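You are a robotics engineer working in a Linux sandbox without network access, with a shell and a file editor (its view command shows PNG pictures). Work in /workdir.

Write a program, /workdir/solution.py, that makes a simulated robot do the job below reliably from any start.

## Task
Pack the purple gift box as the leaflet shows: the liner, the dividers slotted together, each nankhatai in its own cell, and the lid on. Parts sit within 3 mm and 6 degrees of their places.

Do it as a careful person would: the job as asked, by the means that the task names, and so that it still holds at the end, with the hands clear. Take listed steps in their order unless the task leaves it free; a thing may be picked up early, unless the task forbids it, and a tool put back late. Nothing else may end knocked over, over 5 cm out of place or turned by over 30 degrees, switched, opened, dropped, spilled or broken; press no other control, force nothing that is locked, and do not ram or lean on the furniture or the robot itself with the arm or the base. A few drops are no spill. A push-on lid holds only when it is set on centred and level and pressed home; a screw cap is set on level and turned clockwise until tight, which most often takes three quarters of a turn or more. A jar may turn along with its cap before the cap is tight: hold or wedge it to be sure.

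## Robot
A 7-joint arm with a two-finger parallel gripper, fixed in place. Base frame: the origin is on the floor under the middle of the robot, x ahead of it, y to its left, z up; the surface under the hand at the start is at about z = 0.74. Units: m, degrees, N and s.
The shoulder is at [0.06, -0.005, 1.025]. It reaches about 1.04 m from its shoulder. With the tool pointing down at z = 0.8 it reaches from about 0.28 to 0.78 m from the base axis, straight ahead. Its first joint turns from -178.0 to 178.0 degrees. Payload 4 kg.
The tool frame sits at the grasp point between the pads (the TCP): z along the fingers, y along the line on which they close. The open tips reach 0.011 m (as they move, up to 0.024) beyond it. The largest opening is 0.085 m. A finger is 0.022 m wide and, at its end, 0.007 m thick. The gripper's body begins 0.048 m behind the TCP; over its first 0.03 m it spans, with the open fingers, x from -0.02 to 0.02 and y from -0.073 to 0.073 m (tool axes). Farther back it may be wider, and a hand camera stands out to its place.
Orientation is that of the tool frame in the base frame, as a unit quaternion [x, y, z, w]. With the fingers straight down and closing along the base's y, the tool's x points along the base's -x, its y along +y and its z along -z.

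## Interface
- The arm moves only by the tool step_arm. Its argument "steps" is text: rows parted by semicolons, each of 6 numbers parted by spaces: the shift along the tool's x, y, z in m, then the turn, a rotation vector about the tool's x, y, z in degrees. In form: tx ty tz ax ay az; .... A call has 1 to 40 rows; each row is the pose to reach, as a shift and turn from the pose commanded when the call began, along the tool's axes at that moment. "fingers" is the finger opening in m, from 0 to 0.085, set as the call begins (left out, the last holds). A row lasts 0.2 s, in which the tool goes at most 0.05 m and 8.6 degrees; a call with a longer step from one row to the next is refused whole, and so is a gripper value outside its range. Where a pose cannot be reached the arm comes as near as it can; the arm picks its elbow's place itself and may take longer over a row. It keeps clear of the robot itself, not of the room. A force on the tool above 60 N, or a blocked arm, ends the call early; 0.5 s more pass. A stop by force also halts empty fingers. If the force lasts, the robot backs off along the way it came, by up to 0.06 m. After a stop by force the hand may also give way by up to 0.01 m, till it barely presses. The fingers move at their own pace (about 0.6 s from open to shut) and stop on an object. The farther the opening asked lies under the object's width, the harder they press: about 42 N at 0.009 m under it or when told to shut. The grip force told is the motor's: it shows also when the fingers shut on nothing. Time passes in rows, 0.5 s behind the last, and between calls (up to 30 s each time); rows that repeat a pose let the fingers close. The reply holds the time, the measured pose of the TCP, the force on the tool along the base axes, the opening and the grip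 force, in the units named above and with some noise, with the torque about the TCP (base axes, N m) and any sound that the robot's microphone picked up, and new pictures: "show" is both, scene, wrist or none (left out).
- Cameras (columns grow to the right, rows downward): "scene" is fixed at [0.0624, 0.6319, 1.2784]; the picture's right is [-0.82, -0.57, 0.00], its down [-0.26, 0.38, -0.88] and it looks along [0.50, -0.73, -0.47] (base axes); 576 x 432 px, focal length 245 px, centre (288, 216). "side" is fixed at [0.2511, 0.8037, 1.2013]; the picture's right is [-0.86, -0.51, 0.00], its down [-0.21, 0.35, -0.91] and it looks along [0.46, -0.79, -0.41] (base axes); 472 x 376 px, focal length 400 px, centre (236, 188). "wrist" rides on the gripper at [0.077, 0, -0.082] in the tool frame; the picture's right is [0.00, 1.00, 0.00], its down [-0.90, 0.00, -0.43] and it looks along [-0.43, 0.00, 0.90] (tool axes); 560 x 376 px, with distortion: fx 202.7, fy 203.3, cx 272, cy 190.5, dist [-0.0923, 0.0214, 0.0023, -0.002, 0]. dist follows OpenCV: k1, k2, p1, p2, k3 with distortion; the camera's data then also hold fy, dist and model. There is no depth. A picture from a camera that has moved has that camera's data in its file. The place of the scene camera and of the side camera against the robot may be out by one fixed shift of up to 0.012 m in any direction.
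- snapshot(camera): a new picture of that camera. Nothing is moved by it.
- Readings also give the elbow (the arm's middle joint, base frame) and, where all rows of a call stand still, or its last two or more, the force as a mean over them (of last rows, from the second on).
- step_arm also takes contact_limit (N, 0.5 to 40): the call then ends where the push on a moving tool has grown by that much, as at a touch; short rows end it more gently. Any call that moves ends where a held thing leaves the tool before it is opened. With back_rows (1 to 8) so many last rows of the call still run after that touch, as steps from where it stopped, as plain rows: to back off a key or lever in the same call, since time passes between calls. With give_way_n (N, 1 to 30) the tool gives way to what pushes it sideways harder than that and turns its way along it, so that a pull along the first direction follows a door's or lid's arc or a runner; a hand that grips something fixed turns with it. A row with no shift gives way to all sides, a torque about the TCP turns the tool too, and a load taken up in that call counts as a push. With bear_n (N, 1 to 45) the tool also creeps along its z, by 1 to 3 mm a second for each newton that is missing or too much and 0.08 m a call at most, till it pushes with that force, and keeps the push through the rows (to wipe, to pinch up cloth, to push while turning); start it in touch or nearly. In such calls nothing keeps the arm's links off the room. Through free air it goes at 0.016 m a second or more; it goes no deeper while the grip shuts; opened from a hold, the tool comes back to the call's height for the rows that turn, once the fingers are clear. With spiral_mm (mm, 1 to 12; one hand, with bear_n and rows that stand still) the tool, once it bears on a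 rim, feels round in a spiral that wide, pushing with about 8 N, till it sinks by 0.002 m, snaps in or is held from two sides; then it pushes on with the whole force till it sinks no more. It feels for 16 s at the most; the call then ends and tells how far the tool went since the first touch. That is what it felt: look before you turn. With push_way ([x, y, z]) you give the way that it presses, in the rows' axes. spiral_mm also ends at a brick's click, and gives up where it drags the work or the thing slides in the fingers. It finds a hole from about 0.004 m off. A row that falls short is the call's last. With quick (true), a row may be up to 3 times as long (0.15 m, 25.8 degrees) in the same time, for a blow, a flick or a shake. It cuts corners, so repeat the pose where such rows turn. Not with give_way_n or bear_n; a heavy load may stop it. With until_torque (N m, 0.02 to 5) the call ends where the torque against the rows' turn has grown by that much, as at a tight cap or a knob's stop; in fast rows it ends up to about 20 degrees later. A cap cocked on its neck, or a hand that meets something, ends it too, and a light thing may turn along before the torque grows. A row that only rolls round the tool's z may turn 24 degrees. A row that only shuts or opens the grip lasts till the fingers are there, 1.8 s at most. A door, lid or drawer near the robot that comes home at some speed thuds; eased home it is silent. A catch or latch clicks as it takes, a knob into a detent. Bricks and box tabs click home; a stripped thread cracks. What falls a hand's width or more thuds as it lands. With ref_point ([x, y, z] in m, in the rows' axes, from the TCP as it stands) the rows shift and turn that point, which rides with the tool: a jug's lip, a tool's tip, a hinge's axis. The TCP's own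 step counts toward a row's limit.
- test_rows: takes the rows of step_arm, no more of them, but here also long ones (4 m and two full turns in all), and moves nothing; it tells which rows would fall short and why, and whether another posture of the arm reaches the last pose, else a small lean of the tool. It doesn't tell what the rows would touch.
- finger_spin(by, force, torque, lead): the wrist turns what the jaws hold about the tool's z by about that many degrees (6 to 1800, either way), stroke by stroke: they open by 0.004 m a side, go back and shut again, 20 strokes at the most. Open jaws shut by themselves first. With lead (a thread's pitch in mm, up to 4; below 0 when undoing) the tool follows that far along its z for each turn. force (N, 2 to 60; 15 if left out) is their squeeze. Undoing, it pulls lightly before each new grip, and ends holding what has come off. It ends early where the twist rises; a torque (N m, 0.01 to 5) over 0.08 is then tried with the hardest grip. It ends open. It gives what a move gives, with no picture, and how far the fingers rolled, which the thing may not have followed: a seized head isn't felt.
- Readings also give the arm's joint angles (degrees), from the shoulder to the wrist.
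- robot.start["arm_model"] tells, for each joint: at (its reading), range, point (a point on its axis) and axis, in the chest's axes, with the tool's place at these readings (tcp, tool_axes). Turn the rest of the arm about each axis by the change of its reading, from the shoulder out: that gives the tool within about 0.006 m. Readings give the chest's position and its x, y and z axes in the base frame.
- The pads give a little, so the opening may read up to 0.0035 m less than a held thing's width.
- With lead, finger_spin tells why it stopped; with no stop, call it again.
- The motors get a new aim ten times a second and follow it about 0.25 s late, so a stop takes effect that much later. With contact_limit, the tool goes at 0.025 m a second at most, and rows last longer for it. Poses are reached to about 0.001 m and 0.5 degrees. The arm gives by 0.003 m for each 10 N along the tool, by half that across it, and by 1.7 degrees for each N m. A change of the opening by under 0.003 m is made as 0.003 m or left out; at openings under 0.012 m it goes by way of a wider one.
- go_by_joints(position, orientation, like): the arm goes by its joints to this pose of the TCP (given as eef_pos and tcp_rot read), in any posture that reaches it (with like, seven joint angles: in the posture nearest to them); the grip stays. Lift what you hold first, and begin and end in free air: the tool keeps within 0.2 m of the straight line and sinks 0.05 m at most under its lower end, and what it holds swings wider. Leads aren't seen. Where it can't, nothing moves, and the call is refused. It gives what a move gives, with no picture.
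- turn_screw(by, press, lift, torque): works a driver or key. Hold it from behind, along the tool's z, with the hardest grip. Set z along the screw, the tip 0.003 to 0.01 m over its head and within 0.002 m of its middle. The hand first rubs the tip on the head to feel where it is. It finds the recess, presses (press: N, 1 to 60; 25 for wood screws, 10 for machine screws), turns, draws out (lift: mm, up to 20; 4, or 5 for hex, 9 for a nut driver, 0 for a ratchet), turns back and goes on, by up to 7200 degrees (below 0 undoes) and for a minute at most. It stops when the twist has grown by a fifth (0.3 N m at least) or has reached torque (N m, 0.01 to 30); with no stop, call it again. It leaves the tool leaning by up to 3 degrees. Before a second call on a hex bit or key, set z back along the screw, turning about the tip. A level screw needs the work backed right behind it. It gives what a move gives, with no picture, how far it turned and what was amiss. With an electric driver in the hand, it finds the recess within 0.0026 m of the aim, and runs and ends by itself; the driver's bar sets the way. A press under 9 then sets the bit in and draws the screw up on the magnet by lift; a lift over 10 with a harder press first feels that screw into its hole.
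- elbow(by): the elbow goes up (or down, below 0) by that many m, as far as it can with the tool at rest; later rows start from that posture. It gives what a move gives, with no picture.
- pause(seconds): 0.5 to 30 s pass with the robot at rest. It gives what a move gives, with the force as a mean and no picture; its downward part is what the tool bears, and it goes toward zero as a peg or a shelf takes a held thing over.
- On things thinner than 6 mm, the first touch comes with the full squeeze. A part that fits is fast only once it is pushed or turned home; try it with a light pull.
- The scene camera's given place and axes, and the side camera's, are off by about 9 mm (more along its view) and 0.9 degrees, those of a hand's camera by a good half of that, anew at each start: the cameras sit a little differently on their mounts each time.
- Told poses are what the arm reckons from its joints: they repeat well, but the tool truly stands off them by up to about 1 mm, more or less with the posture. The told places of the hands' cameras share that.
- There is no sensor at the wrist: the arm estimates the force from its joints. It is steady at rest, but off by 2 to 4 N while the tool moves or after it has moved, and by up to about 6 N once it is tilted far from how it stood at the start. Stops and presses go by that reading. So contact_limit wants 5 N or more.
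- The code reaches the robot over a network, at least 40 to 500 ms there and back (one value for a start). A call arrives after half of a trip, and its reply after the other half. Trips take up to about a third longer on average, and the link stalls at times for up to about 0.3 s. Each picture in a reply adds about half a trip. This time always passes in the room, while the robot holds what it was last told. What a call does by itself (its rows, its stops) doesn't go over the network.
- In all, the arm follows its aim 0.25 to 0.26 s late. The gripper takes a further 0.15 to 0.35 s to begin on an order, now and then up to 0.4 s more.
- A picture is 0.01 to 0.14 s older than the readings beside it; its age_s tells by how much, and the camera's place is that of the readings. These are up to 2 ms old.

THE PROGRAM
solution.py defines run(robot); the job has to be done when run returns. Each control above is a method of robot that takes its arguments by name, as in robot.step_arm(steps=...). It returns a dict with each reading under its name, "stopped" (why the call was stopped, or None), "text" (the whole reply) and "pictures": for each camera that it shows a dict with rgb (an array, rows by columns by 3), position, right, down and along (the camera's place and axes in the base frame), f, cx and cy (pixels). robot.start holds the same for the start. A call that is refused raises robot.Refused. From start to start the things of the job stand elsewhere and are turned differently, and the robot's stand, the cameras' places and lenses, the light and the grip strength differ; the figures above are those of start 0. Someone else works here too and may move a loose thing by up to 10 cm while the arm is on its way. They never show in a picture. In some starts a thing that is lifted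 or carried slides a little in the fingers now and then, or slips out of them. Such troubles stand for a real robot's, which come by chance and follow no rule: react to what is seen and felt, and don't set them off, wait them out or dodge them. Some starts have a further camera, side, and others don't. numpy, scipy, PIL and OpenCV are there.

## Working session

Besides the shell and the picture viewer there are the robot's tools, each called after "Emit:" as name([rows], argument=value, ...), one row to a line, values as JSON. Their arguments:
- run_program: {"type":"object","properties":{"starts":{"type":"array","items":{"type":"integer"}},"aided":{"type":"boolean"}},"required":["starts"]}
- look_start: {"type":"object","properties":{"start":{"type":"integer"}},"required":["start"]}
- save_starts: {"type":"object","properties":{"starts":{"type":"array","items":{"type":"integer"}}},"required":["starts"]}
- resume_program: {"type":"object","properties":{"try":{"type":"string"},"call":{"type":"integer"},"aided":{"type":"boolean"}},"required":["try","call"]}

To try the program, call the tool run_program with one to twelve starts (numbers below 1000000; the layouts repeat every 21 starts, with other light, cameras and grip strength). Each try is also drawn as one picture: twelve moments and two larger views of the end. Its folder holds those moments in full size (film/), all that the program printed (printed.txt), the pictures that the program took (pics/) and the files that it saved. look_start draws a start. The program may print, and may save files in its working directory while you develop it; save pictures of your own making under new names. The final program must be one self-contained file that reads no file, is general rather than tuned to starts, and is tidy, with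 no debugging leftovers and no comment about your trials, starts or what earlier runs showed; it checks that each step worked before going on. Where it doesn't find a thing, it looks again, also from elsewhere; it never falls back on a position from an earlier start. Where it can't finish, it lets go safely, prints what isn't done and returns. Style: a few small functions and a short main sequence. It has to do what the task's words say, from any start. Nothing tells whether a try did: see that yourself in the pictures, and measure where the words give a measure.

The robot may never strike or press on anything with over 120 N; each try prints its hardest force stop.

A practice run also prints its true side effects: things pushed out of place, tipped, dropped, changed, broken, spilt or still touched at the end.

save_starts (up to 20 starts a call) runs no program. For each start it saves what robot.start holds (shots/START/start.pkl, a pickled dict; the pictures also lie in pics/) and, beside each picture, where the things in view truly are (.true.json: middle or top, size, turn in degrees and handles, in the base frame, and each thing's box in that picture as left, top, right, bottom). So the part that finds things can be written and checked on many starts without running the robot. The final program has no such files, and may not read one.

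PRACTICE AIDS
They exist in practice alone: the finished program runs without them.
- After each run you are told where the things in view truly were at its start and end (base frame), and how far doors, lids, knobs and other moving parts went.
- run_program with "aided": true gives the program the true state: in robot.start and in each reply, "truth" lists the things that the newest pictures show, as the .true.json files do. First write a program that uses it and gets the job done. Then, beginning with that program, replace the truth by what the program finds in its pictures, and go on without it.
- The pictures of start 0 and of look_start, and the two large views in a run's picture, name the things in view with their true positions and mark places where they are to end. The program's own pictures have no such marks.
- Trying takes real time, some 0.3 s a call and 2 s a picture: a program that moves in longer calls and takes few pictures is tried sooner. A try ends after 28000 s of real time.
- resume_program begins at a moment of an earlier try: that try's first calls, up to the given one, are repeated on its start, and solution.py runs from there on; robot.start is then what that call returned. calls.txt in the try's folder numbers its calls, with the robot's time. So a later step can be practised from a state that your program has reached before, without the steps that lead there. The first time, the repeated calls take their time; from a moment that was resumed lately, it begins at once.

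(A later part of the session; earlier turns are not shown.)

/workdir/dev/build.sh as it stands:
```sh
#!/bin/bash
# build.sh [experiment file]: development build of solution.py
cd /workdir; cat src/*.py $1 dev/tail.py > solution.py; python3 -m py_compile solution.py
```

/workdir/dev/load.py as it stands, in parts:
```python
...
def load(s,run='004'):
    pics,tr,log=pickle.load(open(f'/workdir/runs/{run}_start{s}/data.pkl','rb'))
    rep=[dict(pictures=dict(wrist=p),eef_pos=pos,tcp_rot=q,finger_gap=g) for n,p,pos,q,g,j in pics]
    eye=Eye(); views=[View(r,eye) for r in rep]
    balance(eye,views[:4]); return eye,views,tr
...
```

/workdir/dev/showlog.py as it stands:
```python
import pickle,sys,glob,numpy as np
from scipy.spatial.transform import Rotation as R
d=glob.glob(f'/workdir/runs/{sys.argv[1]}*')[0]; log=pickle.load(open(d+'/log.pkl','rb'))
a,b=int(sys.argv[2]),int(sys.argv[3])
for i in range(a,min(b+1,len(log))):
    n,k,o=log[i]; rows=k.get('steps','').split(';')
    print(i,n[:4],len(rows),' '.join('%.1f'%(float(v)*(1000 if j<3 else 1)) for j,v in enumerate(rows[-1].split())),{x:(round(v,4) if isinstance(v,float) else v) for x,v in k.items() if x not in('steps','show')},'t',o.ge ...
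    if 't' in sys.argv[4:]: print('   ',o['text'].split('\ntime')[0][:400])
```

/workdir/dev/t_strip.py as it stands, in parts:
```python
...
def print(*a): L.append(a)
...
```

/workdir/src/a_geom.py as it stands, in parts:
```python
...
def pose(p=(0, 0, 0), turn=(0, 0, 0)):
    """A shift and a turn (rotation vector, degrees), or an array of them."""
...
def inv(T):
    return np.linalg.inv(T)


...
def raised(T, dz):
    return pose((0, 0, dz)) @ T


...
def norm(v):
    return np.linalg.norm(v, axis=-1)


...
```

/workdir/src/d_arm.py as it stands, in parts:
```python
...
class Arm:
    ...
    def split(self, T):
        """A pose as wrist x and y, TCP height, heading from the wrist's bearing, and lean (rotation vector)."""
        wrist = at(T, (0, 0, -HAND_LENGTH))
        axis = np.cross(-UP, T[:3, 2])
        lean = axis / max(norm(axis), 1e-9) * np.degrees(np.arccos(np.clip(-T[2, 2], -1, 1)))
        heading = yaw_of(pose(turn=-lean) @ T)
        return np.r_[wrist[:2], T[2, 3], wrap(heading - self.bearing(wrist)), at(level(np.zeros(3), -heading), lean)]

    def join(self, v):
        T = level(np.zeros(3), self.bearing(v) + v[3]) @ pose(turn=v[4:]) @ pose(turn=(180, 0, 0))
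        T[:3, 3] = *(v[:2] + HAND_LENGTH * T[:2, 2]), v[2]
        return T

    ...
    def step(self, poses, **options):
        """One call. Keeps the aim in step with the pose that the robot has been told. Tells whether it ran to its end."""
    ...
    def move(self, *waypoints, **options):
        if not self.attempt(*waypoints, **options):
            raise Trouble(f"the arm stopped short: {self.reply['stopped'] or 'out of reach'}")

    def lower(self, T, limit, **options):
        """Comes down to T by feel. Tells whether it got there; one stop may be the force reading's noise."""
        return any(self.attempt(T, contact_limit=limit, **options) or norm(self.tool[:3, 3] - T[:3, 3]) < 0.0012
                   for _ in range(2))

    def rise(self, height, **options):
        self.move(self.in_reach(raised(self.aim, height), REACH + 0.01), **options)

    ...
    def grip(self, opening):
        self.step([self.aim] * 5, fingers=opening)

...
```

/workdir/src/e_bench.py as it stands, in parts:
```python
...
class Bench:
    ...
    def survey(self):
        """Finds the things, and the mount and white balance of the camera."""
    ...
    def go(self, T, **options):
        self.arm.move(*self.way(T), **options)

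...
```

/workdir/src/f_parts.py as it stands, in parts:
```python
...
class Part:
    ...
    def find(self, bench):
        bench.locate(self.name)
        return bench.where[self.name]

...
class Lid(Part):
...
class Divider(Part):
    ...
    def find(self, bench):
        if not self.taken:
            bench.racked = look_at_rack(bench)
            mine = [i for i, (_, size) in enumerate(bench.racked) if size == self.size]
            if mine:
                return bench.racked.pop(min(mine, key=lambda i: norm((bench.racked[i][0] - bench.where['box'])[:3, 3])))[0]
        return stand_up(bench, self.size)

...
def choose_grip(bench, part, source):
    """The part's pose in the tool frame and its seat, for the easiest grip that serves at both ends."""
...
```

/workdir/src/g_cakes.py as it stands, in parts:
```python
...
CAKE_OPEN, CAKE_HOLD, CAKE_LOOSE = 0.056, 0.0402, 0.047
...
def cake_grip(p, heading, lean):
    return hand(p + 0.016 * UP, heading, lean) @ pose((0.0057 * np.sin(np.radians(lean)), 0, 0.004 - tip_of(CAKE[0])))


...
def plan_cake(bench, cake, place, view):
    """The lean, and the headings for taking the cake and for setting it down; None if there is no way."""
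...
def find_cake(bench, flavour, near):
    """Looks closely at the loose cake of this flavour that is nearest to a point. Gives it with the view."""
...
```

Emit:
run_program(starts=[152,157])

```text
start 152: the program ran to its end; ended at 455 s after 223 calls; force stops 0; side effects: gift pistachio broken; picture: runs/036_start152/film.png
truly, at the start (base frame, m): gift box middle [0.702, -0.114, 0.748], turned -86.0 degrees; gold liner middle [0.507, -0.356, 0.752], turned -86.0 degrees; long divider middle [0.556, -0.098, 0.755], turned -90.0 degrees; long divider middle [0.53, -0.098, 0.755], turned -90.0 degrees; short divider middle [0.504, -0.098, 0.755], turned -90.0 degrees; short divider middle [0.478, -0.098, 0.755], turned -90.0 degrees; short divider middle [0.452, -0.098, 0.755], turned -90.0 degrees; pistachio nankhatai middle [0.434, 0.166, 0.754], turned -154.0 degrees; pistachio nankhatai middle [0.606, 0.072, 0.758], turned 66.0 degrees; pistachio nankhatai middle [0.644, 0.227, 0.758], turned -114.0 degrees; pistachio nankhatai middle [0.748, 0.108, 0.758], turned 71.0 degrees; rose nankhatai middle [0.917, 0.191, 0.754], turned -18.0 degrees; rose nankhatai middle [0.602, 0.16, 0.758], turned -90.0 degrees; rose nankhatai middle [0.53, 0.222, 0.758], turned 71.0 degrees; rose nankhatai middle [0.436, 0.08, 0.754], turned 88.0 degrees; cocoa nankhatai middle [0.534, 0.09, 0.758], turned -90.0 degrees
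truly, at the end (base frame, m): gift box middle [0.702, -0.114, 0.748], turned -86.0 degrees; gold liner middle [0.507, -0.356, 0.752], turned -86.0 degrees; long divider middle [0.556, -0.098, 0.755], turned -90.0 degrees; long divider middle [0.53, -0.098, 0.755], turned -90.0 degrees; short divider middle [0.504, -0.098, 0.755], turned -90.0 degrees; short divider middle [0.478, -0.098, 0.755], turned -90.0 degrees; short divider middle [0.452, -0.098, 0.755], turned -90.0 degrees; pistachio nankhatai middle [0.434, 0.167, 0.754], turned -154.0 degrees; pistachio nankhatai middle [0.606, 0.072, 0.758], turned 66.0 degrees; pistachio nankhatai middle [0.644, 0.227, 0.758], turned -114.0 degrees; pistachio nankhatai middle [0.748, 0.108, 0.758], turned 71.0 degrees; rose nankhatai middle [0.917, 0.191, 0.754], turned -18.0 degrees; rose nankhatai middle [0.602, 0.16, 0.758], turned -90.0 degrees; rose nankhatai middle [0.53, 0.222, 0.758], turned 71.0 degrees; rose nankhatai middle [0.436, 0.08, 0.754], turned 88.0 degrees; cocoa nankhatai middle [0.534, 0.09, 0.758], turned -90.0 degrees

start 157: the program ran to its end; ended at 494 s after 223 calls; force stops 0; side effects: none; picture: runs/036_start157/film.png
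truly, at the start (base frame, m): gift box middle [0.706, -0.083, 0.748], turned -89.0 degrees; gold liner middle [0.52, -0.361, 0.752], turned -90.0 degrees; long divider middle [0.553, -0.081, 0.755], turned -91.0 degrees; long divider middle [0.527, -0.081, 0.755], turned -91.0 degrees; short divider middle [0.501, -0.08, 0.755], turned -91.0 degrees; short divider middle [0.475, -0.08, 0.755], turned -91.0 degrees; short divider middle [0.449, -0.079, 0.755], turned -91.0 degrees; pistachio nankhatai middle [0.534, 0.23, 0.758], turned -90.0 degrees; pistachio nankhatai middle [0.602, 0.23, 0.758], turned -90.0 degrees; pistachio nankhatai middle [0.67, 0.23, 0.758], turned -90.0 degrees; pistachio nankhatai middle [0.738, 0.23, 0.758], turned -90.0 degrees; rose nankhatai middle [0.528, 0.122, 0.758], turned -102.0 degrees; rose nankhatai middle [0.602, 0.16, 0.758], turned -90.0 degrees; rose nankhatai middle [0.447, 0.265, 0.754], turned -133.0 degrees; rose nankhatai middle [0.737, 0.101, 0.758], turned -42.0 degrees; cocoa nankhatai middle [0.595, 0.395, 0.754], turned -98.0 degrees
truly, at the end (base frame, m): gift box middle [0.706, -0.083, 0.748], turned -89.0 degrees; gold liner middle [0.52, -0.361, 0.752], turned -90.0 degrees; long divider middle [0.553, -0.081, 0.755], turned -91.0 degrees; long divider middle [0.527, -0.081, 0.755], turned -91.0 degrees; short divider middle [0.501, -0.08, 0.755], turned -91.0 degrees; short divider middle [0.475, -0.08, 0.755], turned -91.0 degrees; short divider middle [0.449, -0.079, 0.755], turned -91.0 degrees; pistachio nankhatai middle [0.534, 0.23, 0.758], turned -90.0 degrees; pistachio nankhatai middle [0.602, 0.23, 0.758], turned -90.0 degrees; pistachio nankhatai middle [0.67, 0.23, 0.758], turned -90.0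 degrees; pistachio nankhatai middle [0.738, 0.23, 0.758], turned -90.0 degrees; rose nankhatai middle [0.528, 0.122, 0.758], turned -102.0 degrees; rose nankhatai middle [0.602, 0.16, 0.758], turned -90.0 degrees; rose nankhatai middle [0.448, 0.265, 0.754], turned -132.0 degrees; rose nankhatai middle [0.737, 0.101, 0.758], turned -42.0 degrees; cocoa nankhatai middle [0.595, 0.395, 0.754], turned -98.0 degrees
```

```bash
cd /workdir && python3 - <<'EOF'
import glob
for d in sorted(glob.glob('/workdir/runs/036*')):
    D={}; print(d); fl=''
    for l in open(d+'/notes.txt'):
        if 'flicker' in l: fl='*'
        if 'GRIP' in l:
            p=l.split(); D.setdefault(p[2],[]).append('%.1f/%4.1f%s'%(float(p[3])*1e3,float(p[4]),fl)); fl=''
        if 'CRASH' in l: print(l)
    for k,v in D.items(): print(k,'  '.join(v))
EOF
```

```text
/workdir/runs/036_start152
0.0408 41.6/ 1.2  40.3/ 0.0  40.3/ 0.1  40.3/ 0.0  40.3/ 0.0  40.3/ 0.1  40.3/ 0.0  40.3/ 0.1  40.8/ 0.1  40.8/ 0.1
0.0405 40.8/ 1.2  40.3/ 0.0  40.3/ 0.1  40.3/ 0.0  40.3/ 0.0  40.3/ 0.1  40.3/ 0.1  40.3/ 0.0  40.8/ 0.0  40.8/ 0.1
0.0402 41.6/ 1.4  40.3/ 0.1  40.3/ 0.0  40.3/ 0.1  40.3/ 0.0  40.3/ 0.1  40.3/ 0.1  40.8/ 0.1  40.8/ 0.0  40.8/ 0.2
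0.0399 40.3/ 0.0*  40.3/ 0.2  40.3/ 0.0  40.3/ 0.0  39.7/ 0.0  39.7/ 0.0  39.7/ 0.2  39.7/ 0.0  39.7/ 0.0  39.7/ 0.0
0.0396 39.7/ 0.1  39.7/ 0.0  39.7/ 0.1  39.7/ 0.1  39.7/ 0.0  39.7/ 0.1  39.7/ 0.1  39.7/ 0.1  39.7/ 0.0  39.7/ 0.1
0.0392 39.7/ 0.0  39.7/ 0.0  39.7/ 0.0  39.7/ 0.1  39.7/ 0.1  39.7/ 0.1  39.7/ 0.1  39.7/ 0.0  39.7/ 0.0  39.7/ 0.0
0.0388 38.4/ 0.0  38.4/ 0.0  38.4/ 0.0  38.4/ 0.0  38.4/ 0.1  38.4/ 0.1  38.4/ 0.0  38.7/ 0.2  38.7/ 0.0  38.7/ 0.0
/workdir/runs/036_start157
0.0408 41.2/ 0.0  41.2/ 1.4  41.6/ 0.1  41.2/ 0.0  41.2/ 1.2  41.2/ 0.0  41.2/ 0.8  41.6/ 0.7  41.2/ 0.1  41.6/ 0.0
0.0405 41.6/ 2.0  41.6/ 0.2  40.8/ 0.9  41.2/ 1.0  41.6/ 0.8  41.2/ 0.7  41.2/ 1.2  40.8/ 0.8  41.2/ 1.2  41.6/ 1.3
0.0402 41.6/ 1.5  41.6/ 1.5  44.8/ 1.8*  41.6/ 1.9  41.2/ 1.4  40.8/ 1.2  41.6/ 1.9  46.0/ 2.5*  41.6/ 1.9  40.8/ 1.4
0.0399 40.8/ 0.6  41.6/ 2.6  41.2/ 1.8  41.6/ 1.7  41.6/ 1.9  40.8/ 2.0  41.6/ 2.5  41.2/ 1.9  41.2/ 2.0  41.2/ 1.7
0.0396 40.8/ 1.4  40.8/ 1.6*  41.2/ 2.3  41.2/ 2.3*  48.0/ 2.3*  41.6/ 2.7  41.6/ 3.6  41.2/ 2.6*  41.2/ 1.6  41.2/ 1.9
0.0392 41.2/ 3.4  40.8/ 1.8  41.2/ 2.8  41.2/ 2.8  41.2/ 4.0  41.2/ 3.1  41.2/ 4.7  41.6/ 2.3  41.2/ 5.2  41.2/ 3.6
0.0388 41.2/ 3.0  41.2/ 4.1  40.8/ 2.9  41.2/ 3.9  41.2/ 3.7  40.8/ 3.5  41.2/ 4.0  40.8/ 2.5  41.2/ 3.6  41.2/ 3.6
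```

```bash
cd /workdir && python3 dev/showlog.py 036_start152 11 30 | cut -c1-230; python3 - <<'EOF'
import pickle
log=pickle.load(open('/workdir/runs/036_start152/log.pkl','rb'))
for i,(n,k,o) in enumerate(log):
    if o.get('stopped') or 'sound' in o.get('text','').lower(): print(i,o['text'][:900])
EOF
```

```text
11 step 13 242.0 -226.5 40.1 -5.6 8.5 66.6 {'fingers': 0.085} t 43.2 [0.3894, 0.1453, 0.8508] F [-0.1, 0.4, 0.4] gap 0.0851 0.0  
12 step 4 40.4 -0.3 53.3 -0.0 -9.6 -0.0 {'fingers': 0.056} t 45.0 [0.4338, 0.1656, 0.804] F [-0.4, 0.7, -0.6] gap 0.056 0.0  
13 step 4 -0.0 -0.5 29.9 0.1 0.0 -2.8 {'fingers': 0.056} t 46.5 [0.4334, 0.1656, 0.7744] F [0.4, -0.9, 0.8] gap 0.056 0.2  
14 step 5 -0.0 0.0 0.0 -0.0 -0.0 -0.0 {'fingers': 0.0408} t 48.6 [0.4335, 0.1657, 0.7746] F [0.6, -0.8, 0.9] gap 0.0416 1.2  
15 step 5 -0.0 -0.0 0.0 -0.0 0.0 0.0 {'fingers': 0.056} t 51.0 [0.4335, 0.1657, 0.7746] F [0.5, -1.0, 0.8] gap 0.0563 0.1  
16 step 5 0.4 -0.7 0.1 -0.1 0.1 11.8 {'fingers': 0.056} t 52.7 [0.4338, 0.167, 0.7746] F [0.0, -0.7, 0.0] gap 0.0563 0.1  
17 step 5 0.0 -0.0 0.0 0.0 0.0 -0.0 {'fingers': 0.0405} t 54.6 [0.4338, 0.167, 0.7746] F [0.0, -0.6, -0.1] gap 0.0408 1.2  
18 step 5 0.0 0.0 0.0 -0.0 -0.0 0.0 {'fingers': 0.056} t 56.5 [0.4338, 0.167, 0.7746] F [-0.1, -0.7, 0.1] gap 0.0557 0.1  
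19 step 5 -0.0 1.9 0.1 0.1 0.0 -15.3 {'fingers': 0.056} t 58.2 [0.4339, 0.1649, 0.7743] F [0.4, -0.2, 0.6] gap 0.0557 0.1  
20 step 5 0.0 -0.0 -0.0 -0.0 -0.0 -0.0 {'fingers': 0.0402} t 60.1 [0.4339, 0.165, 0.7744] F [0.4, -0.2, 0.8] gap 0.0416 1.4  
21 step 5 -0.0 0.0 0.0 0.0 0.0 -0.0 {'fingers': 0.056} t 62.2 [0.4339, 0.1649, 0.7744] F [0.3, -0.2, 0.6] gap 0.056 0.1  
22 step 4 0.1 -0.3 -0.0 0.1 0.0 4.0 {'fingers': 0.056} t 63.7 [0.4339, 0.1649, 0.7743] F [-1.0, -0.4, -0.2] gap 0.056 0.0  
23 step 5 -0.0 -0.0 0.0 -0.0 -0.0 -0.0 {'fingers': 0.0399} t 66.0 [0.4339, 0.1653, 0.7739] F [0.7, -0.6, -0.2] gap 0.0403 0.0 stopped in row 5: the held thing left the tool; the commanded pose is now the measured one 
24 step 5 0.0 0.0 -0.0 -0.0 -0.0 0.0 {'fingers': 0.056} t 68.1 [0.434, 0.1653, 0.774] F [0.6, -0.6, -0.1] gap 0.0563 0.1  
25 step 4 0.0 0.4 -0.5 0.1 -0.1 1.3 {'fingers': 0.056} t 69.6 [0.4338, 0.1652, 0.7749] F [-0.2, 0.4, -0.6] gap 0.0563 0.1  
26 step 5 0.0 0.0 -0.0 -0.0 0.0 -0.0 {'fingers': 0.0396} t 71.7 [0.4338, 0.1652, 0.7748] F [-0.1, 0.5, -0.5] gap 0.0397 0.1  
27 step 5 0.0 -0.0 0.0 -0.0 -0.0 0.0 {'fingers': 0.056} t 74.0 [0.4338, 0.1652, 0.7748] F [-0.2, 0.3, -0.5] gap 0.0563 0.1  
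28 step 4 0.0 -1.7 0.2 0.1 -0.0 -5.3 {'fingers': 0.056} t 75.5 [0.4334, 0.1663, 0.7743] F [1.6, 0.1, -0.4] gap 0.0563 0.0  
29 step 5 0.0 -0.0 0.0 -0.0 -0.0 0.0 {'fingers': 0.0392} t 77.7 [0.4335, 0.1663, 0.7744] F [1.6, 0.1, -0.4] gap 0.0397 0.0  
30 step 5 0.0 -0.0 0.0 -0.0 -0.0 -0.0 {'fingers': 0.056} t 80.2 [0.4335, 0.1663, 0.7744] F [1.7, 0.0, -0.4] gap 0.0563 0.0  
23 time: 66.0
eef_pos: [0.4339, 0.1653, 0.7739]
tcp_rot: [0.973, 0.231, 0.001, 0.001]
wrist_force: [0.7, -0.6, -0.2]
mean force: [0.11, -0.12, 0.12]
ft_torque: [0.19, 0.2, 0.05]
finger_gap: 0.0403
finger_force: 0.0
joint angles: [6.1, 40.9, -25.6, 112.8, 31.4, 33.1, -26.3]
elbow: [0.3319, 0.0229, 1.3451]
joints allow a turn about the tool's z of: [240.0, -240.0]
chest position: [0.0, -0.0, 1.0248]
chest axes: [[1.0, 0.0, 0.0], [0.0, 1.0, 0.0], [0.0, 0.0, 1.0]]
stopped in row 5: the held thing left the tool; the commanded pose is now the measured one
```

View /workdir/runs/036_start152/film.png

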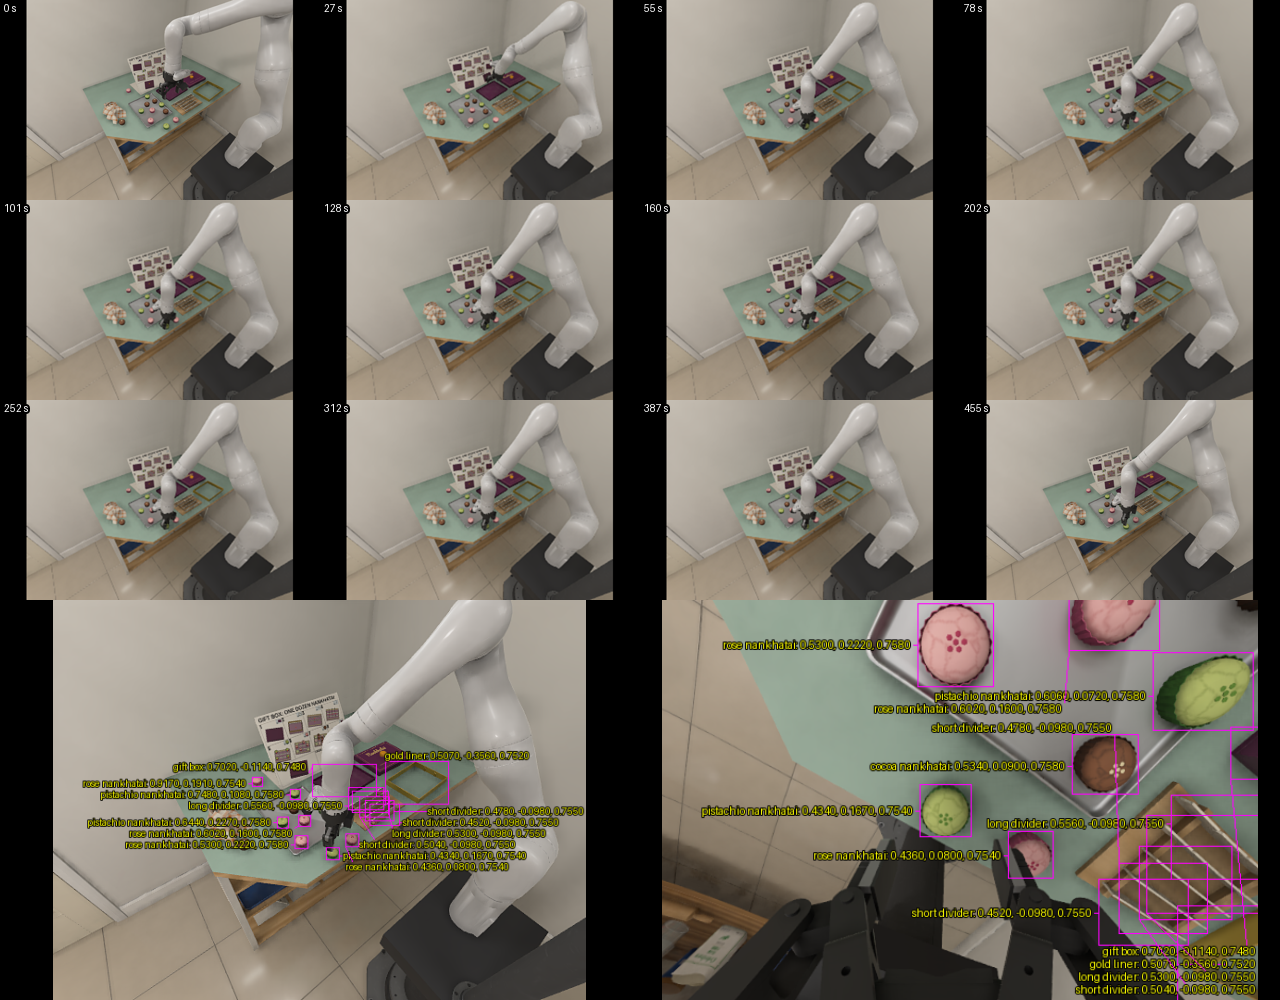

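```bash
cd /workdir && cat > dev/e13.py <<'EOF'


def run(robot):
    bench = Bench(Arm(robot)); arm = bench.arm; bench.survey(); rng = np.random.default_rng(0)
    part = Lid(); T = part.find(bench); held, _ = choose_grip(bench, part, T); G = T @ inv(held)
    bench.go(raised(G, 0.03), fingers=0.046); arm.move(G)
    for k in range(150):
        asked = round(0.0316 - 0.0002 * (k % 15), 4)
        arm.step([arm.aim] * 2, fingers=0.046); t = arm.reply['time']
        try: arm.step([arm.aim] * 1, fingers=asked)
        except Trouble: print('flicker')
        a = (arm.gap, arm.reply['finger_force'], round(arm.reply['time'] - t, 1))
        try: arm.step([arm.aim] * 2)
        except Trouble: print('flicker')
        print('GRIP', asked, *a, arm.gap, arm.reply['finger_force'])
    arm.grip(0.05); arm.rise(0.05)
EOF
dev/build.sh dev/e13.py; cat > dev/gr.py <<'EOF'
import glob,sys
for d in sorted(glob.glob(f'/workdir/runs/{sys.argv[1]}*')):
    D={}; print(d); fl=''
    for l in open(d+'/notes.txt'):
        if 'flicker' in l: fl='*'
        if 'GRIP' in l:
            p=l.split(); D.setdefault(p[2],[]).append('%.1f/%.1f/%s>%.1f%s'%(float(p[3])*1e3,float(p[4]),p[5],float(p[7]),fl)); fl=''
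        if 'CRASH' in l: print(l)
    for k,v in D.items(): print(k,' '.join(v))
EOF
```

```text
(no output)
```

Emit:
run_program(starts=[152])

```text
start 152: the program ran to its end; ended at 662 s after 465 calls; force stops 0; side effects: none; picture: runs/037_start152/film.png
truly, at the start (base frame, m): gift box middle [0.702, -0.114, 0.748], turned -86.0 degrees; gold liner middle [0.507, -0.356, 0.752], turned -86.0 degrees; long divider middle [0.556, -0.098, 0.755], turned -90.0 degrees; long divider middle [0.53, -0.098, 0.755], turned -90.0 degrees; short divider middle [0.504, -0.098, 0.755], turned -90.0 degrees; short divider middle [0.478, -0.098, 0.755], turned -90.0 degrees; short divider middle [0.452, -0.098, 0.755], turned -90.0 degrees; pistachio nankhatai middle [0.434, 0.166, 0.754], turned -154.0 degrees; pistachio nankhatai middle [0.606, 0.072, 0.758], turned 66.0 degrees; pistachio nankhatai middle [0.644, 0.227, 0.758], turned -114.0 degrees; pistachio nankhatai middle [0.748, 0.108, 0.758], turned 71.0 degrees; rose nankhatai middle [0.917, 0.191, 0.754], turned -18.0 degrees; rose nankhatai middle [0.602, 0.16, 0.758], turned -90.0 degrees; rose nankhatai middle [0.53, 0.222, 0.758], turned 71.0 degrees; rose nankhatai middle [0.436, 0.08, 0.754], turned 88.0 degrees; cocoa nankhatai middle [0.534, 0.09, 0.758], turned -90.0 degrees
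truly, at the end (base frame, m): gift box middle [0.702, -0.114, 0.748], turned -86.0 degrees; gold liner middle [0.507, -0.356, 0.752], turned -86.0 degrees; long divider middle [0.556, -0.098, 0.755], turned -90.0 degrees; long divider middle [0.53, -0.098, 0.755], turned -90.0 degrees; short divider middle [0.504, -0.098, 0.755], turned -90.0 degrees; short divider middle [0.478, -0.098, 0.755], turned -90.0 degrees; short divider middle [0.452, -0.098, 0.755], turned -90.0 degrees; pistachio nankhatai middle [0.434, 0.166, 0.754], turned -154.0 degrees; pistachio nankhatai middle [0.606, 0.072, 0.758], turned 66.0 degrees; pistachio nankhatai middle [0.644, 0.227, 0.758], turned -114.0 degrees; pistachio nankhatai middle [0.748, 0.108, 0.758], turned 71.0 degrees; rose nankhatai middle [0.917, 0.191, 0.754], turned -18.0 degrees; rose nankhatai middle [0.602, 0.16, 0.758], turned -90.0 degrees; rose nankhatai middle [0.53, 0.222, 0.758], turned 71.0 degrees; rose nankhatai middle [0.436, 0.08, 0.754], turned 88.0 degrees; cocoa nankhatai middle [0.534, 0.09, 0.758], turned -90.0 degrees
```

```bash
cd /workdir && python3 dev/gr.py 037
```

```text
/workdir/runs/037_start152
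0.0316 31.7/0.9/1.3>0.9 32.0/0.0/1.3>0.0 32.0/0.1/1.2>0.0 32.0/0.1/1.3>0.0 32.0/0.0/1.3>0.0 31.7/0.1/1.3>0.0 31.7/0.0/1.3>0.1 31.7/0.0/1.3>0.1 31.7/0.0/1.4>0.0 31.7/0.0/1.4>0.1
0.0314 31.7/0.3/1.1>0.2 32.0/0.1/1.3>0.1 32.0/0.0/1.3>0.2 32.0/0.0/1.3>0.0 32.0/0.0/1.3>0.0 31.7/0.0/1.3>0.1 31.7/0.1/1.3>0.1 31.7/0.0/1.3>0.1 31.7/0.1/1.3>0.1 31.7/0.0/1.3>0.1
0.0312 31.7/0.1/1.3>0.1 31.7/2.2/1.1>1.6 31.2/1.9/1.8>1.5 31.2/2.1/1.3>1.5 31.2/1.3/1.3>2.1 31.2/1.0/1.3>1.9 31.2/1.8/1.4>1.2 31.7/0.1/1.4>0.0 31.7/0.0/1.3>0.0 31.7/0.1/1.4>0.1
0.031 31.7/0.2/1.3>0.0 31.7/0.0/1.3>0.3 31.2/1.1/1.3>0.7 31.2/0.2/1.3>0.2 31.2/0.6/1.5>0.3 31.2/0.1/1.3>0.3 31.2/0.3/1.3>0.5 31.2/1.6/1.3>1.6 31.2/1.7/1.3>1.2 31.2/1.6/1.3>2.0
0.0308 31.7/3.9/1.3>4.1 31.7/3.8/1.3>3.6 31.2/3.7/1.3>3.5 31.2/0.0/1.3>0.1 31.2/0.6/1.3>0.1 31.2/0.0/1.3>0.0 31.2/0.1/1.3>0.0 31.2/0.4/1.3>0.0 31.2/0.1/1.4>0.7 31.2/0.7/1.3>0.5
0.0306 31.7/4.5/1.3>4.4 31.2/4.4/1.3>3.9 31.2/3.9/1.4>4.7 31.2/3.8/1.1>4.1 31.2/3.6/1.3>2.8 31.2/3.3/1.3>3.2 31.2/3.5/1.3>3.9 31.2/3.7/1.3>3.6 31.2/0.0/1.3>0.4 31.2/0.2/1.3>0.2
0.0304 31.7/4.2/1.3>4.4 31.2/4.4/1.4>4.5 31.2/4.8/1.4>4.5 31.2/4.3/1.3>3.6 31.2/3.9/1.5>4.3 31.2/4.1/1.1>3.8 31.2/4.1/1.5>4.7 31.2/4.4/1.5>4.4 31.2/3.8/1.4>3.5 31.2/3.5/1.4>3.6
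0.0302 31.7/8.1/2.5>8.4 31.2/3.9/1.3>4.2 31.2/5.0/1.3>4.4 31.2/4.4/1.3>4.2 31.2/4.3/1.3>4.4 31.2/4.4/1.3>4.8 31.2/4.9/1.3>4.3 31.2/4.6/1.5>4.5 31.2/4.1/1.3>4.7 31.2/4.3/1.5>4.1
0.03 31.7/9.1/2.1>8.8 31.2/9.1/2.1>9.5 31.2/5.0/2.0>5.7 31.2/5.5/2.2>4.9 31.2/8.3/2.0>8.3 31.2/8.4/2.1>8.2 31.2/4.4/1.5>4.4 31.2/3.7/1.3>4.1 31.2/4.5/1.3>4.5 31.2/4.3/1.4>4.1
0.0298 31.7/9.2/2.1>9.0 31.2/9.4/2.1>9.5 31.2/8.9/2.1>9.1 31.2/17.2/1.3>8.9 31.2/8.8/1.9>9.6 31.2/17.6/1.5>9.0 31.2/9.4/2.1>9.0 31.2/17.5/1.4>5.2 31.2/17.0/1.1>5.1 31.2/17.1/1.3>5.5
0.0296 31.7/12.7/1.5>12.6 31.2/12.8/1.3>12.7 31.2/13.1/1.5>12.7 31.2/12.6/1.5>12.6 31.2/9.5/2.1>9.3 31.2/8.9/2.0>9.3 31.2/9.1/2.0>9.2 31.2/8.2/2.1>9.1 31.2/9.6/2.2>8.9 31.2/9.3/2.0>9.0
0.0294 31.7/13.0/1.5>12.6 31.2/12.2/1.1>12.5 31.2/12.6/1.5>11.8 31.2/13.1/1.5>12.8 31.2/13.0/1.5>13.0 31.2/12.9/1.5>12.8 31.2/12.2/1.5>12.1 31.2/13.0/1.1>13.0 31.2/9.2/1.9>9.3 31.2/9.0/2.2>8.8
0.0292 31.7/12.5/1.3>12.9 31.2/9.1/1.3>9.5 31.2/9.1/1.3>8.6 31.2/9.7/1.3>9.2 31.2/9.5/1.3>8.9 31.2/13.5/1.5>12.9 31.2/12.7/1.5>13.0 31.2/12.5/1.5>12.1 31.2/13.0/1.3>13.3 31.2/12.0/1.5>12.3
0.029 31.2/12.7/1.4>12.4 31.2/12.3/1.5>12.4 31.2/13.3/1.3>12.9 31.2/12.9/1.3>13.0 31.2/12.8/1.9>12.4 31.2/12.9/1.3>12.8 31.2/12.7/1.5>13.1 31.2/12.8/1.3>12.3 31.2/9.6/1.3>9.4 31.2/8.8/1.3>9.4
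0.0288 31.2/12.9/2.1>13.1 31.2/13.3/1.4>13.3 31.2/13.5/1.3>13.2 31.2/12.9/1.3>12.5 31.2/13.4/1.5>12.9 31.2/13.1/1.3>13.2 31.2/12.9/1.3>12.8 31.2/12.8/1.3>12.9 31.2/12.9/1.3>12.8 31.2/12.7/1.3>12.6
```

```bash
cd /workdir && cat > dev/e12.py <<'EOF'


def run(robot):
    bench = Bench(Arm(robot)); arm = bench.arm; bench.survey(); rng = np.random.default_rng(0)
    cakes = sorted(bench.cakes, key=lambda c: -(norm(c.p[:2] - arm.shoulder[:2]) < 0.75) * min(norm(c.p - o.p) for o in bench.cakes if o is not c))[:6]
    for cake in cakes:
        cake, view = find_cake(bench, cake.flavour, cake.p)
        lean, heading, _ = plan_cake(bench, cake, bench.clearing[:3, 3], view)
        bench.go(raised(cake_grip(cake.p, heading, lean), 0.03), fingers=CAKE_OPEN); print('CAKE', cake.flavour, lean)
        for k in range(32):
            asked = (0.0408, 0.0406, 0.0404, 0.0402)[k % 4]; wide = (0.056, 0.046)[k // 4 % 2]
            arm.grip(wide)
            arm.move(cake_grip(cake.p, heading + rng.uniform(-6, 6), lean) @ pose((0, rng.uniform(-0.0008, 0.0008), 0)), rest=1); t = arm.reply['time']
            try: arm.step([arm.aim], fingers=asked)
            except Trouble: print('flicker')
            a = (arm.gap, arm.reply['finger_force'], round(arm.reply['time'] - t, 1))
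            try: arm.step([arm.aim] * 2)
            except Trouble: print('flicker')
            print('GRIP', f'{asked}/{wide}', *a, arm.gap, arm.reply['finger_force'])
        arm.grip(CAKE_OPEN); arm.rise(0.05)
EOF
dev/build.sh dev/e12.py; cat > dev/gr2.py <<'EOF'
import glob,sys,numpy as np
np.set_printoptions(precision=1,suppress=True,linewidth=200)
for d in sorted(glob.glob(f'/workdir/runs/{sys.argv[1]}*')):
    D={}; print(d); fl=0
    for l in open(d+'/notes.txt'):
        if 'flicker' in l: fl=1
        if 'GRIP' in l:
            p=l.split(); D.setdefault(p[2],[]).append((float(p[3])*1e3,float(p[4]),float(p[5]),float(p[6])*1e3,float(p[7]),fl)); fl=0
        if 'CRASH' in l: print(l)
    for k,v in sorted(D.items()):
        A=np.array(v); F=(A[:,1]+A[:,4])/2
        print(k,len(A),'F',np.percentile(F,[0,10,25,50,90,100]),'gap',np.percentile(A[:,3],[0,50,100]),'slow',(A[:,2]>1.75).sum(),'flick',int(A[:,5].sum()),[tuple(a[:5].round(1).tolist()) for a in A if a[5] or a[2]>1.85 or a[1]>4 or a[0]>42.2][:4])
EOF
```

```text
(no output)
```

Emit:
run_program(starts=[152,157])

```text
start 152: the program ran to its end; ended at 35 s after 10 calls; force stops 0; side effects: none; picture: runs/038_start152/film.png
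truly, at the start (base frame, m): gift box middle [0.702, -0.114, 0.748], turned -86.0 degrees; gold liner middle [0.507, -0.356, 0.752], turned -86.0 degrees; long divider middle [0.556, -0.098, 0.755], turned -90.0 degrees; long divider middle [0.53, -0.098, 0.755], turned -90.0 degrees; short divider middle [0.504, -0.098, 0.755], turned -90.0 degrees; short divider middle [0.478, -0.098, 0.755], turned -90.0 degrees; short divider middle [0.452, -0.098, 0.755], turned -90.0 degrees; pistachio nankhatai middle [0.434, 0.166, 0.754], turned -154.0 degrees; pistachio nankhatai middle [0.606, 0.072, 0.758], turned 66.0 degrees; pistachio nankhatai middle [0.644, 0.227, 0.758], turned -114.0 degrees; pistachio nankhatai middle [0.748, 0.108, 0.758], turned 71.0 degrees; rose nankhatai middle [0.917, 0.191, 0.754], turned -18.0 degrees; rose nankhatai middle [0.602, 0.16, 0.758], turned -90.0 degrees; rose nankhatai middle [0.53, 0.222, 0.758], turned 71.0 degrees; rose nankhatai middle [0.436, 0.08, 0.754], turned 88.0 degrees; cocoa nankhatai middle [0.534, 0.09, 0.758], turned -90.0 degrees
truly, at the end (base frame, m): gift box middle [0.702, -0.114, 0.748], turned -86.0 degrees; gold liner middle [0.507, -0.356, 0.752], turned -86.0 degrees; long divider middle [0.556, -0.098, 0.755], turned -90.0 degrees; long divider middle [0.53, -0.098, 0.755], turned -90.0 degrees; short divider middle [0.504, -0.098, 0.755], turned -90.0 degrees; short divider middle [0.478, -0.098, 0.755], turned -90.0 degrees; short divider middle [0.452, -0.098, 0.755], turned -90.0 degrees; pistachio nankhatai middle [0.434, 0.166, 0.754], turned -154.0 degrees; pistachio nankhatai middle [0.606, 0.072, 0.758], turned 66.0 degrees; pistachio nankhatai middle [0.644, 0.227, 0.758], turned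 -114.0 degrees; pistachio nankhatai middle [0.748, 0.108, 0.758], turned 71.0 degrees; rose nankhatai middle [0.917, 0.191, 0.754], turned -18.0 degrees; rose nankhatai middle [0.602, 0.16, 0.758], turned -90.0 degrees; rose nankhatai middle [0.53, 0.222, 0.758], turned 71.0 degrees; rose nankhatai middle [0.436, 0.08, 0.754], turned 88.0 degrees; cocoa nankhatai middle [0.534, 0.09, 0.758], turned -90.0 degrees

start 157: the program ran to its end; ended at 36 s after 10 calls; force stops 0; side effects: none; picture: runs/038_start157/film.png
truly, at the start (base frame, m): gift box middle [0.706, -0.083, 0.748], turned -89.0 degrees; gold liner middle [0.52, -0.361, 0.752], turned -90.0 degrees; long divider middle [0.553, -0.081, 0.755], turned -91.0 degrees; long divider middle [0.527, -0.081, 0.755], turned -91.0 degrees; short divider middle [0.501, -0.08, 0.755], turned -91.0 degrees; short divider middle [0.475, -0.08, 0.755], turned -91.0 degrees; short divider middle [0.449, -0.079, 0.755], turned -91.0 degrees; pistachio nankhatai middle [0.534, 0.23, 0.758], turned -90.0 degrees; pistachio nankhatai middle [0.602, 0.23, 0.758], turned -90.0 degrees; pistachio nankhatai middle [0.67, 0.23, 0.758], turned -90.0 degrees; pistachio nankhatai middle [0.738, 0.23, 0.758], turned -90.0 degrees; rose nankhatai middle [0.528, 0.122, 0.758], turned -102.0 degrees; rose nankhatai middle [0.602, 0.16, 0.758], turned -90.0 degrees; rose nankhatai middle [0.447, 0.265, 0.754], turned -133.0 degrees; rose nankhatai middle [0.737, 0.101, 0.758], turned -42.0 degrees; cocoa nankhatai middle [0.595, 0.395, 0.754], turned -98.0 degrees
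truly, at the end (base frame, m): gift box middle [0.706, -0.083, 0.748], turned -89.0 degrees; gold liner middle [0.52, -0.361, 0.752], turned -90.0 degrees; long divider middle [0.553, -0.081, 0.755], turned -91.0 degrees; long divider middle [0.527, -0.081, 0.755], turned -91.0 degrees; short divider middle [0.501, -0.08, 0.755], turned -91.0 degrees; short divider middle [0.475, -0.08, 0.755], turned -91.0 degrees; short divider middle [0.449, -0.079, 0.755], turned -91.0 degrees; pistachio nankhatai middle [0.534, 0.23, 0.758], turned -90.0 degrees; pistachio nankhatai middle [0.602, 0.23, 0.758], turned -90.0 degrees; pistachio nankhatai middle [0.67, 0.23, 0.758], turned -90.0 degrees; pistachio nankhatai middle [0.738, 0.23, 0.758], turned -90.0 degrees; rose nankhatai middle [0.528, 0.122, 0.758], turned -102.0 degrees; rose nankhatai middle [0.602, 0.16, 0.758], turned -90.0 degrees; rose nankhatai middle [0.447, 0.265, 0.754], turned -133.0 degrees; rose nankhatai middle [0.737, 0.101, 0.758], turned -42.0 degrees; cocoa nankhatai middle [0.595, 0.395, 0.754], turned -98.0 degrees
```

```bash
cd /workdir && python3 dev/gr2.py 038
```

```text
/workdir/runs/038_start152
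CRASH try: _run(_R) | File "solution.py", line 1666, in run | cakes = sorted(bench.cakes, key=lambda c: -(norm(c.p[:2] - arm.shoulder[:2]) < 0.75) * min(norm(c.p - o.p) for o in bench.cakes if o is not c))[:6] | File "solution.py", line 1666, in <lambda> | cakes = sorted(bench.cakes, key=lambda c: -(norm(c.p[:2] - arm.shoulder[:2]) < 0.75) * min(norm(c.p - o.p) for o in bench.cakes if o is not c))[:6]

/workdir/runs/038_start157
CRASH try: _run(_R) | File "solution.py", line 1666, in run | cakes = sorted(bench.cakes, key=lambda c: -(norm(c.p[:2] - arm.shoulder[:2]) < 0.75) * min(norm(c.p - o.p) for o in bench.cakes if o is not c))[:6] | File "solution.py", line 1666, in <lambda> | cakes = sorted(bench.cakes, key=lambda c: -(norm(c.p[:2] - arm.shoulder[:2]) < 0.75) * min(norm(c.p - o.p) for o in bench.cakes if o is not c))[:6]
```

```bash
cd /workdir && sed -i 's/key=lambda c: -(norm/key=lambda c: -float(norm/' dev/e12.py && dev/build.sh dev/e12.py
```

```text
(no output)
```

Emit:
run_program(starts=[152,157])

```text
start 152: the program ran to its end; ended at 1159 s after 802 calls; force stops 0; side effects: none; picture: runs/039_start152/film.png
truly, at the start (base frame, m): gift box middle [0.702, -0.114, 0.748], turned -86.0 degrees; gold liner middle [0.507, -0.356, 0.752], turned -86.0 degrees; long divider middle [0.556, -0.098, 0.755], turned -90.0 degrees; long divider middle [0.53, -0.098, 0.755], turned -90.0 degrees; short divider middle [0.504, -0.098, 0.755], turned -90.0 degrees; short divider middle [0.478, -0.098, 0.755], turned -90.0 degrees; short divider middle [0.452, -0.098, 0.755], turned -90.0 degrees; pistachio nankhatai middle [0.434, 0.166, 0.754], turned -154.0 degrees; pistachio nankhatai middle [0.606, 0.072, 0.758], turned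 66.0 degrees; pistachio nankhatai middle [0.644, 0.227, 0.758], turned -114.0 degrees; pistachio nankhatai middle [0.748, 0.108, 0.758], turned 71.0 degrees; rose nankhatai middle [0.917, 0.191, 0.754], turned -18.0 degrees; rose nankhatai middle [0.602, 0.16, 0.758], turned -90.0 degrees; rose nankhatai middle [0.53, 0.222, 0.758], turned 71.0 degrees; rose nankhatai middle [0.436, 0.08, 0.754], turned 88.0 degrees; cocoa nankhatai middle [0.534, 0.09, 0.758], turned -90.0 degrees
truly, at the end (base frame, m): gift box middle [0.702, -0.114, 0.748], turned -86.0 degrees; gold liner middle [0.507, -0.356, 0.752], turned -86.0 degrees; long divider middle [0.556, -0.098, 0.755], turned -90.0 degrees; long divider middle [0.53, -0.098, 0.755], turned -90.0 degrees; short divider middle [0.504, -0.098, 0.755], turned -90.0 degrees; short divider middle [0.478, -0.098, 0.755], turned -90.0 degrees; short divider middle [0.452, -0.098, 0.755], turned -90.0 degrees; pistachio nankhatai middle [0.433, 0.165, 0.754], turned -147.0 degrees; pistachio nankhatai middle [0.606, 0.072, 0.758], turned 66.0 degrees; pistachio nankhatai middle [0.644, 0.228, 0.758], turned -113.0 degrees; pistachio nankhatai middle [0.748, 0.107, 0.758], turned 74.0 degrees; rose nankhatai middle [0.917, 0.191, 0.754], turned -18.0 degrees; rose nankhatai middle [0.602, 0.16, 0.758], turned -90.0 degrees; rose nankhatai middle [0.53, 0.223, 0.758], turned 70.0 degrees; rose nankhatai middle [0.437, 0.08, 0.754], turned 91.0 degrees; cocoa nankhatai middle [0.534, 0.09, 0.758], turned -90.0 degrees

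start 157: the program ran to its end; ended at 1281 s after 802 calls; force stops 0; side effects: none; picture: runs/039_start157/film.png
truly, at the start (base frame, m): gift box middle [0.706, -0.083, 0.748], turned -89.0 degrees; gold liner middle [0.52, -0.361, 0.752], turned -90.0 degrees; long divider middle [0.553, -0.081, 0.755], turned -91.0 degrees; long divider middle [0.527, -0.081, 0.755], turned -91.0 degrees; short divider middle [0.501, -0.08, 0.755], turned -91.0 degrees; short divider middle [0.475, -0.08, 0.755], turned -91.0 degrees; short divider middle [0.449, -0.079, 0.755], turned -91.0 degrees; pistachio nankhatai middle [0.534, 0.23, 0.758], turned -90.0 degrees; pistachio nankhatai middle [0.602, 0.23, 0.758], turned -90.0 degrees; pistachio nankhatai middle [0.67, 0.23, 0.758], turned -90.0 degrees; pistachio nankhatai middle [0.738, 0.23, 0.758], turned -90.0 degrees; rose nankhatai middle [0.528, 0.122, 0.758], turned -102.0 degrees; rose nankhatai middle [0.602, 0.16, 0.758], turned -90.0 degrees; rose nankhatai middle [0.447, 0.265, 0.754], turned -133.0 degrees; rose nankhatai middle [0.737, 0.101, 0.758], turned -42.0 degrees; cocoa nankhatai middle [0.595, 0.395, 0.754], turned -98.0 degrees
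truly, at the end (base frame, m): gift box middle [0.706, -0.083, 0.748], turned -89.0 degrees; gold liner middle [0.52, -0.361, 0.752], turned -90.0 degrees; long divider middle [0.553, -0.081, 0.755], turned -91.0 degrees; long divider middle [0.527, -0.081, 0.755], turned -91.0 degrees; short divider middle [0.501, -0.08, 0.755], turned -91.0 degrees; short divider middle [0.475, -0.08, 0.755], turned -91.0 degrees; short divider middle [0.449, -0.079, 0.755], turned -91.0 degrees; pistachio nankhatai middle [0.534, 0.23, 0.758], turned -90.0 degrees; pistachio nankhatai middle [0.602, 0.23, 0.758], turned -90.0 degrees; pistachio nankhatai middle [0.67, 0.23, 0.758], turned -90.0 degrees; pistachio nankhatai middle [0.738, 0.23, 0.758], turned -90.0 degrees; rose nankhatai middle [0.528, 0.122, 0.758], turned -105.0 degrees; rose nankhatai middle [0.602, 0.16, 0.758], turned -90.0 degrees; rose nankhatai middle [0.447, 0.265, 0.754], turned -130.0 degrees; rose nankhatai middle [0.737, 0.102, 0.758], turned -44.0 degrees; cocoa nankhatai middle [0.595, 0.395, 0.754], turned -102.0 degrees
```

```bash
cd /workdir && python3 dev/gr2.py 039
```

```text
/workdir/runs/039_start152
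0.0402/0.046 24 F [0.1 0.1 0.9 1.9 3.4 8.1] gap [40.  41.3 41.6] slow 0 flick 0 [(41.3, 8.3, 1.5, 41.3, 7.9)]
0.0402/0.056 24 F [0.  0.1 1.2 2.1 3.3 4. ] gap [40.  41.3 41.6] slow 2 flick 1 [(40.0, 0.0, 2.2, 40.0, 0.0)]
0.0404/0.046 24 F [0.  0.1 1.8 2.5 2.9 3. ] gap [40.  41.3 41.6] slow 0 flick 0 []
0.0404/0.056 24 F [0.1 0.4 1.3 2.  2.5 3.6] gap [40.  41.6 41.6] slow 0 flick 0 []
0.0406/0.046 24 F [0.  0.1 0.1 0.7 1.4 1.6] gap [41.3 41.3 41.6] slow 0 flick 0 []
0.0406/0.056 24 F [0.1 0.1 0.2 1.  2.6 3.2] gap [41.3 41.6 41.6] slow 0 flick 0 []
0.0408/0.046 24 F [0.  0.1 0.4 1.1 1.9 2.4] gap [40.8 41.3 41.6] slow 0 flick 0 []
0.0408/0.056 24 F [0.1 0.1 0.2 0.9 1.9 2. ] gap [41.3 41.6 41.6] slow 0 flick 0 []
/workdir/runs/039_start157
0.0402/0.046 24 F [0.3 0.9 1.2 1.7 8.4 9.9] gap [40.8 41.4 47.2] slow 0 flick 4 [(40.8, 16.9, 1.5, 41.6, 1.2), (40.4, 17.9, 1.3, 41.2, 1.2), (41.2, 18.0, 1.3, 47.2, 1.9), (41.2, 13.7, 1.3, 42.4, 0.1)]
0.0402/0.056 24 F [0.4 1.  1.1 1.6 2.  2.7] gap [40.8 41.2 41.6] slow 0 flick 0 []
0.0404/0.046 24 F [ 0.2  1.   1.1  1.5  2.  10.1] gap [40.8 41.6 48.4] slow 3 flick 3 [(49.6, 0.1, 2.3, 48.4, 2.2), (41.2, 18.5, 2.2, 41.6, 1.6), (41.6, 1.4, 2.7, 41.6, 1.7)]
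0.0404/0.056 24 F [0.3 0.4 0.8 1.4 1.8 8.9] gap [41.2 41.6 41.6] slow 0 flick 1 [(41.2, 16.1, 1.4, 41.6, 1.7)]
0.0406/0.046 24 F [0.  0.1 0.5 1.  1.6 1.7] gap [40.8 41.2 41.6] slow 0 flick 0 []
0.0406/0.056 24 F [0.1 0.3 0.5 0.8 1.5 1.9] gap [40.8 41.6 41.6] slow 0 flick 0 []
0.0408/0.046 24 F [0.1 0.4 0.7 0.8 1.2 1.4] gap [41.2 41.6 41.6] slow 1 flick 0 []
0.0408/0.056 24 F [0.1 0.2 0.4 0.6 1.1 1.3] gap [41.2 41.6 41.6] slow 0 flick 0 []
```

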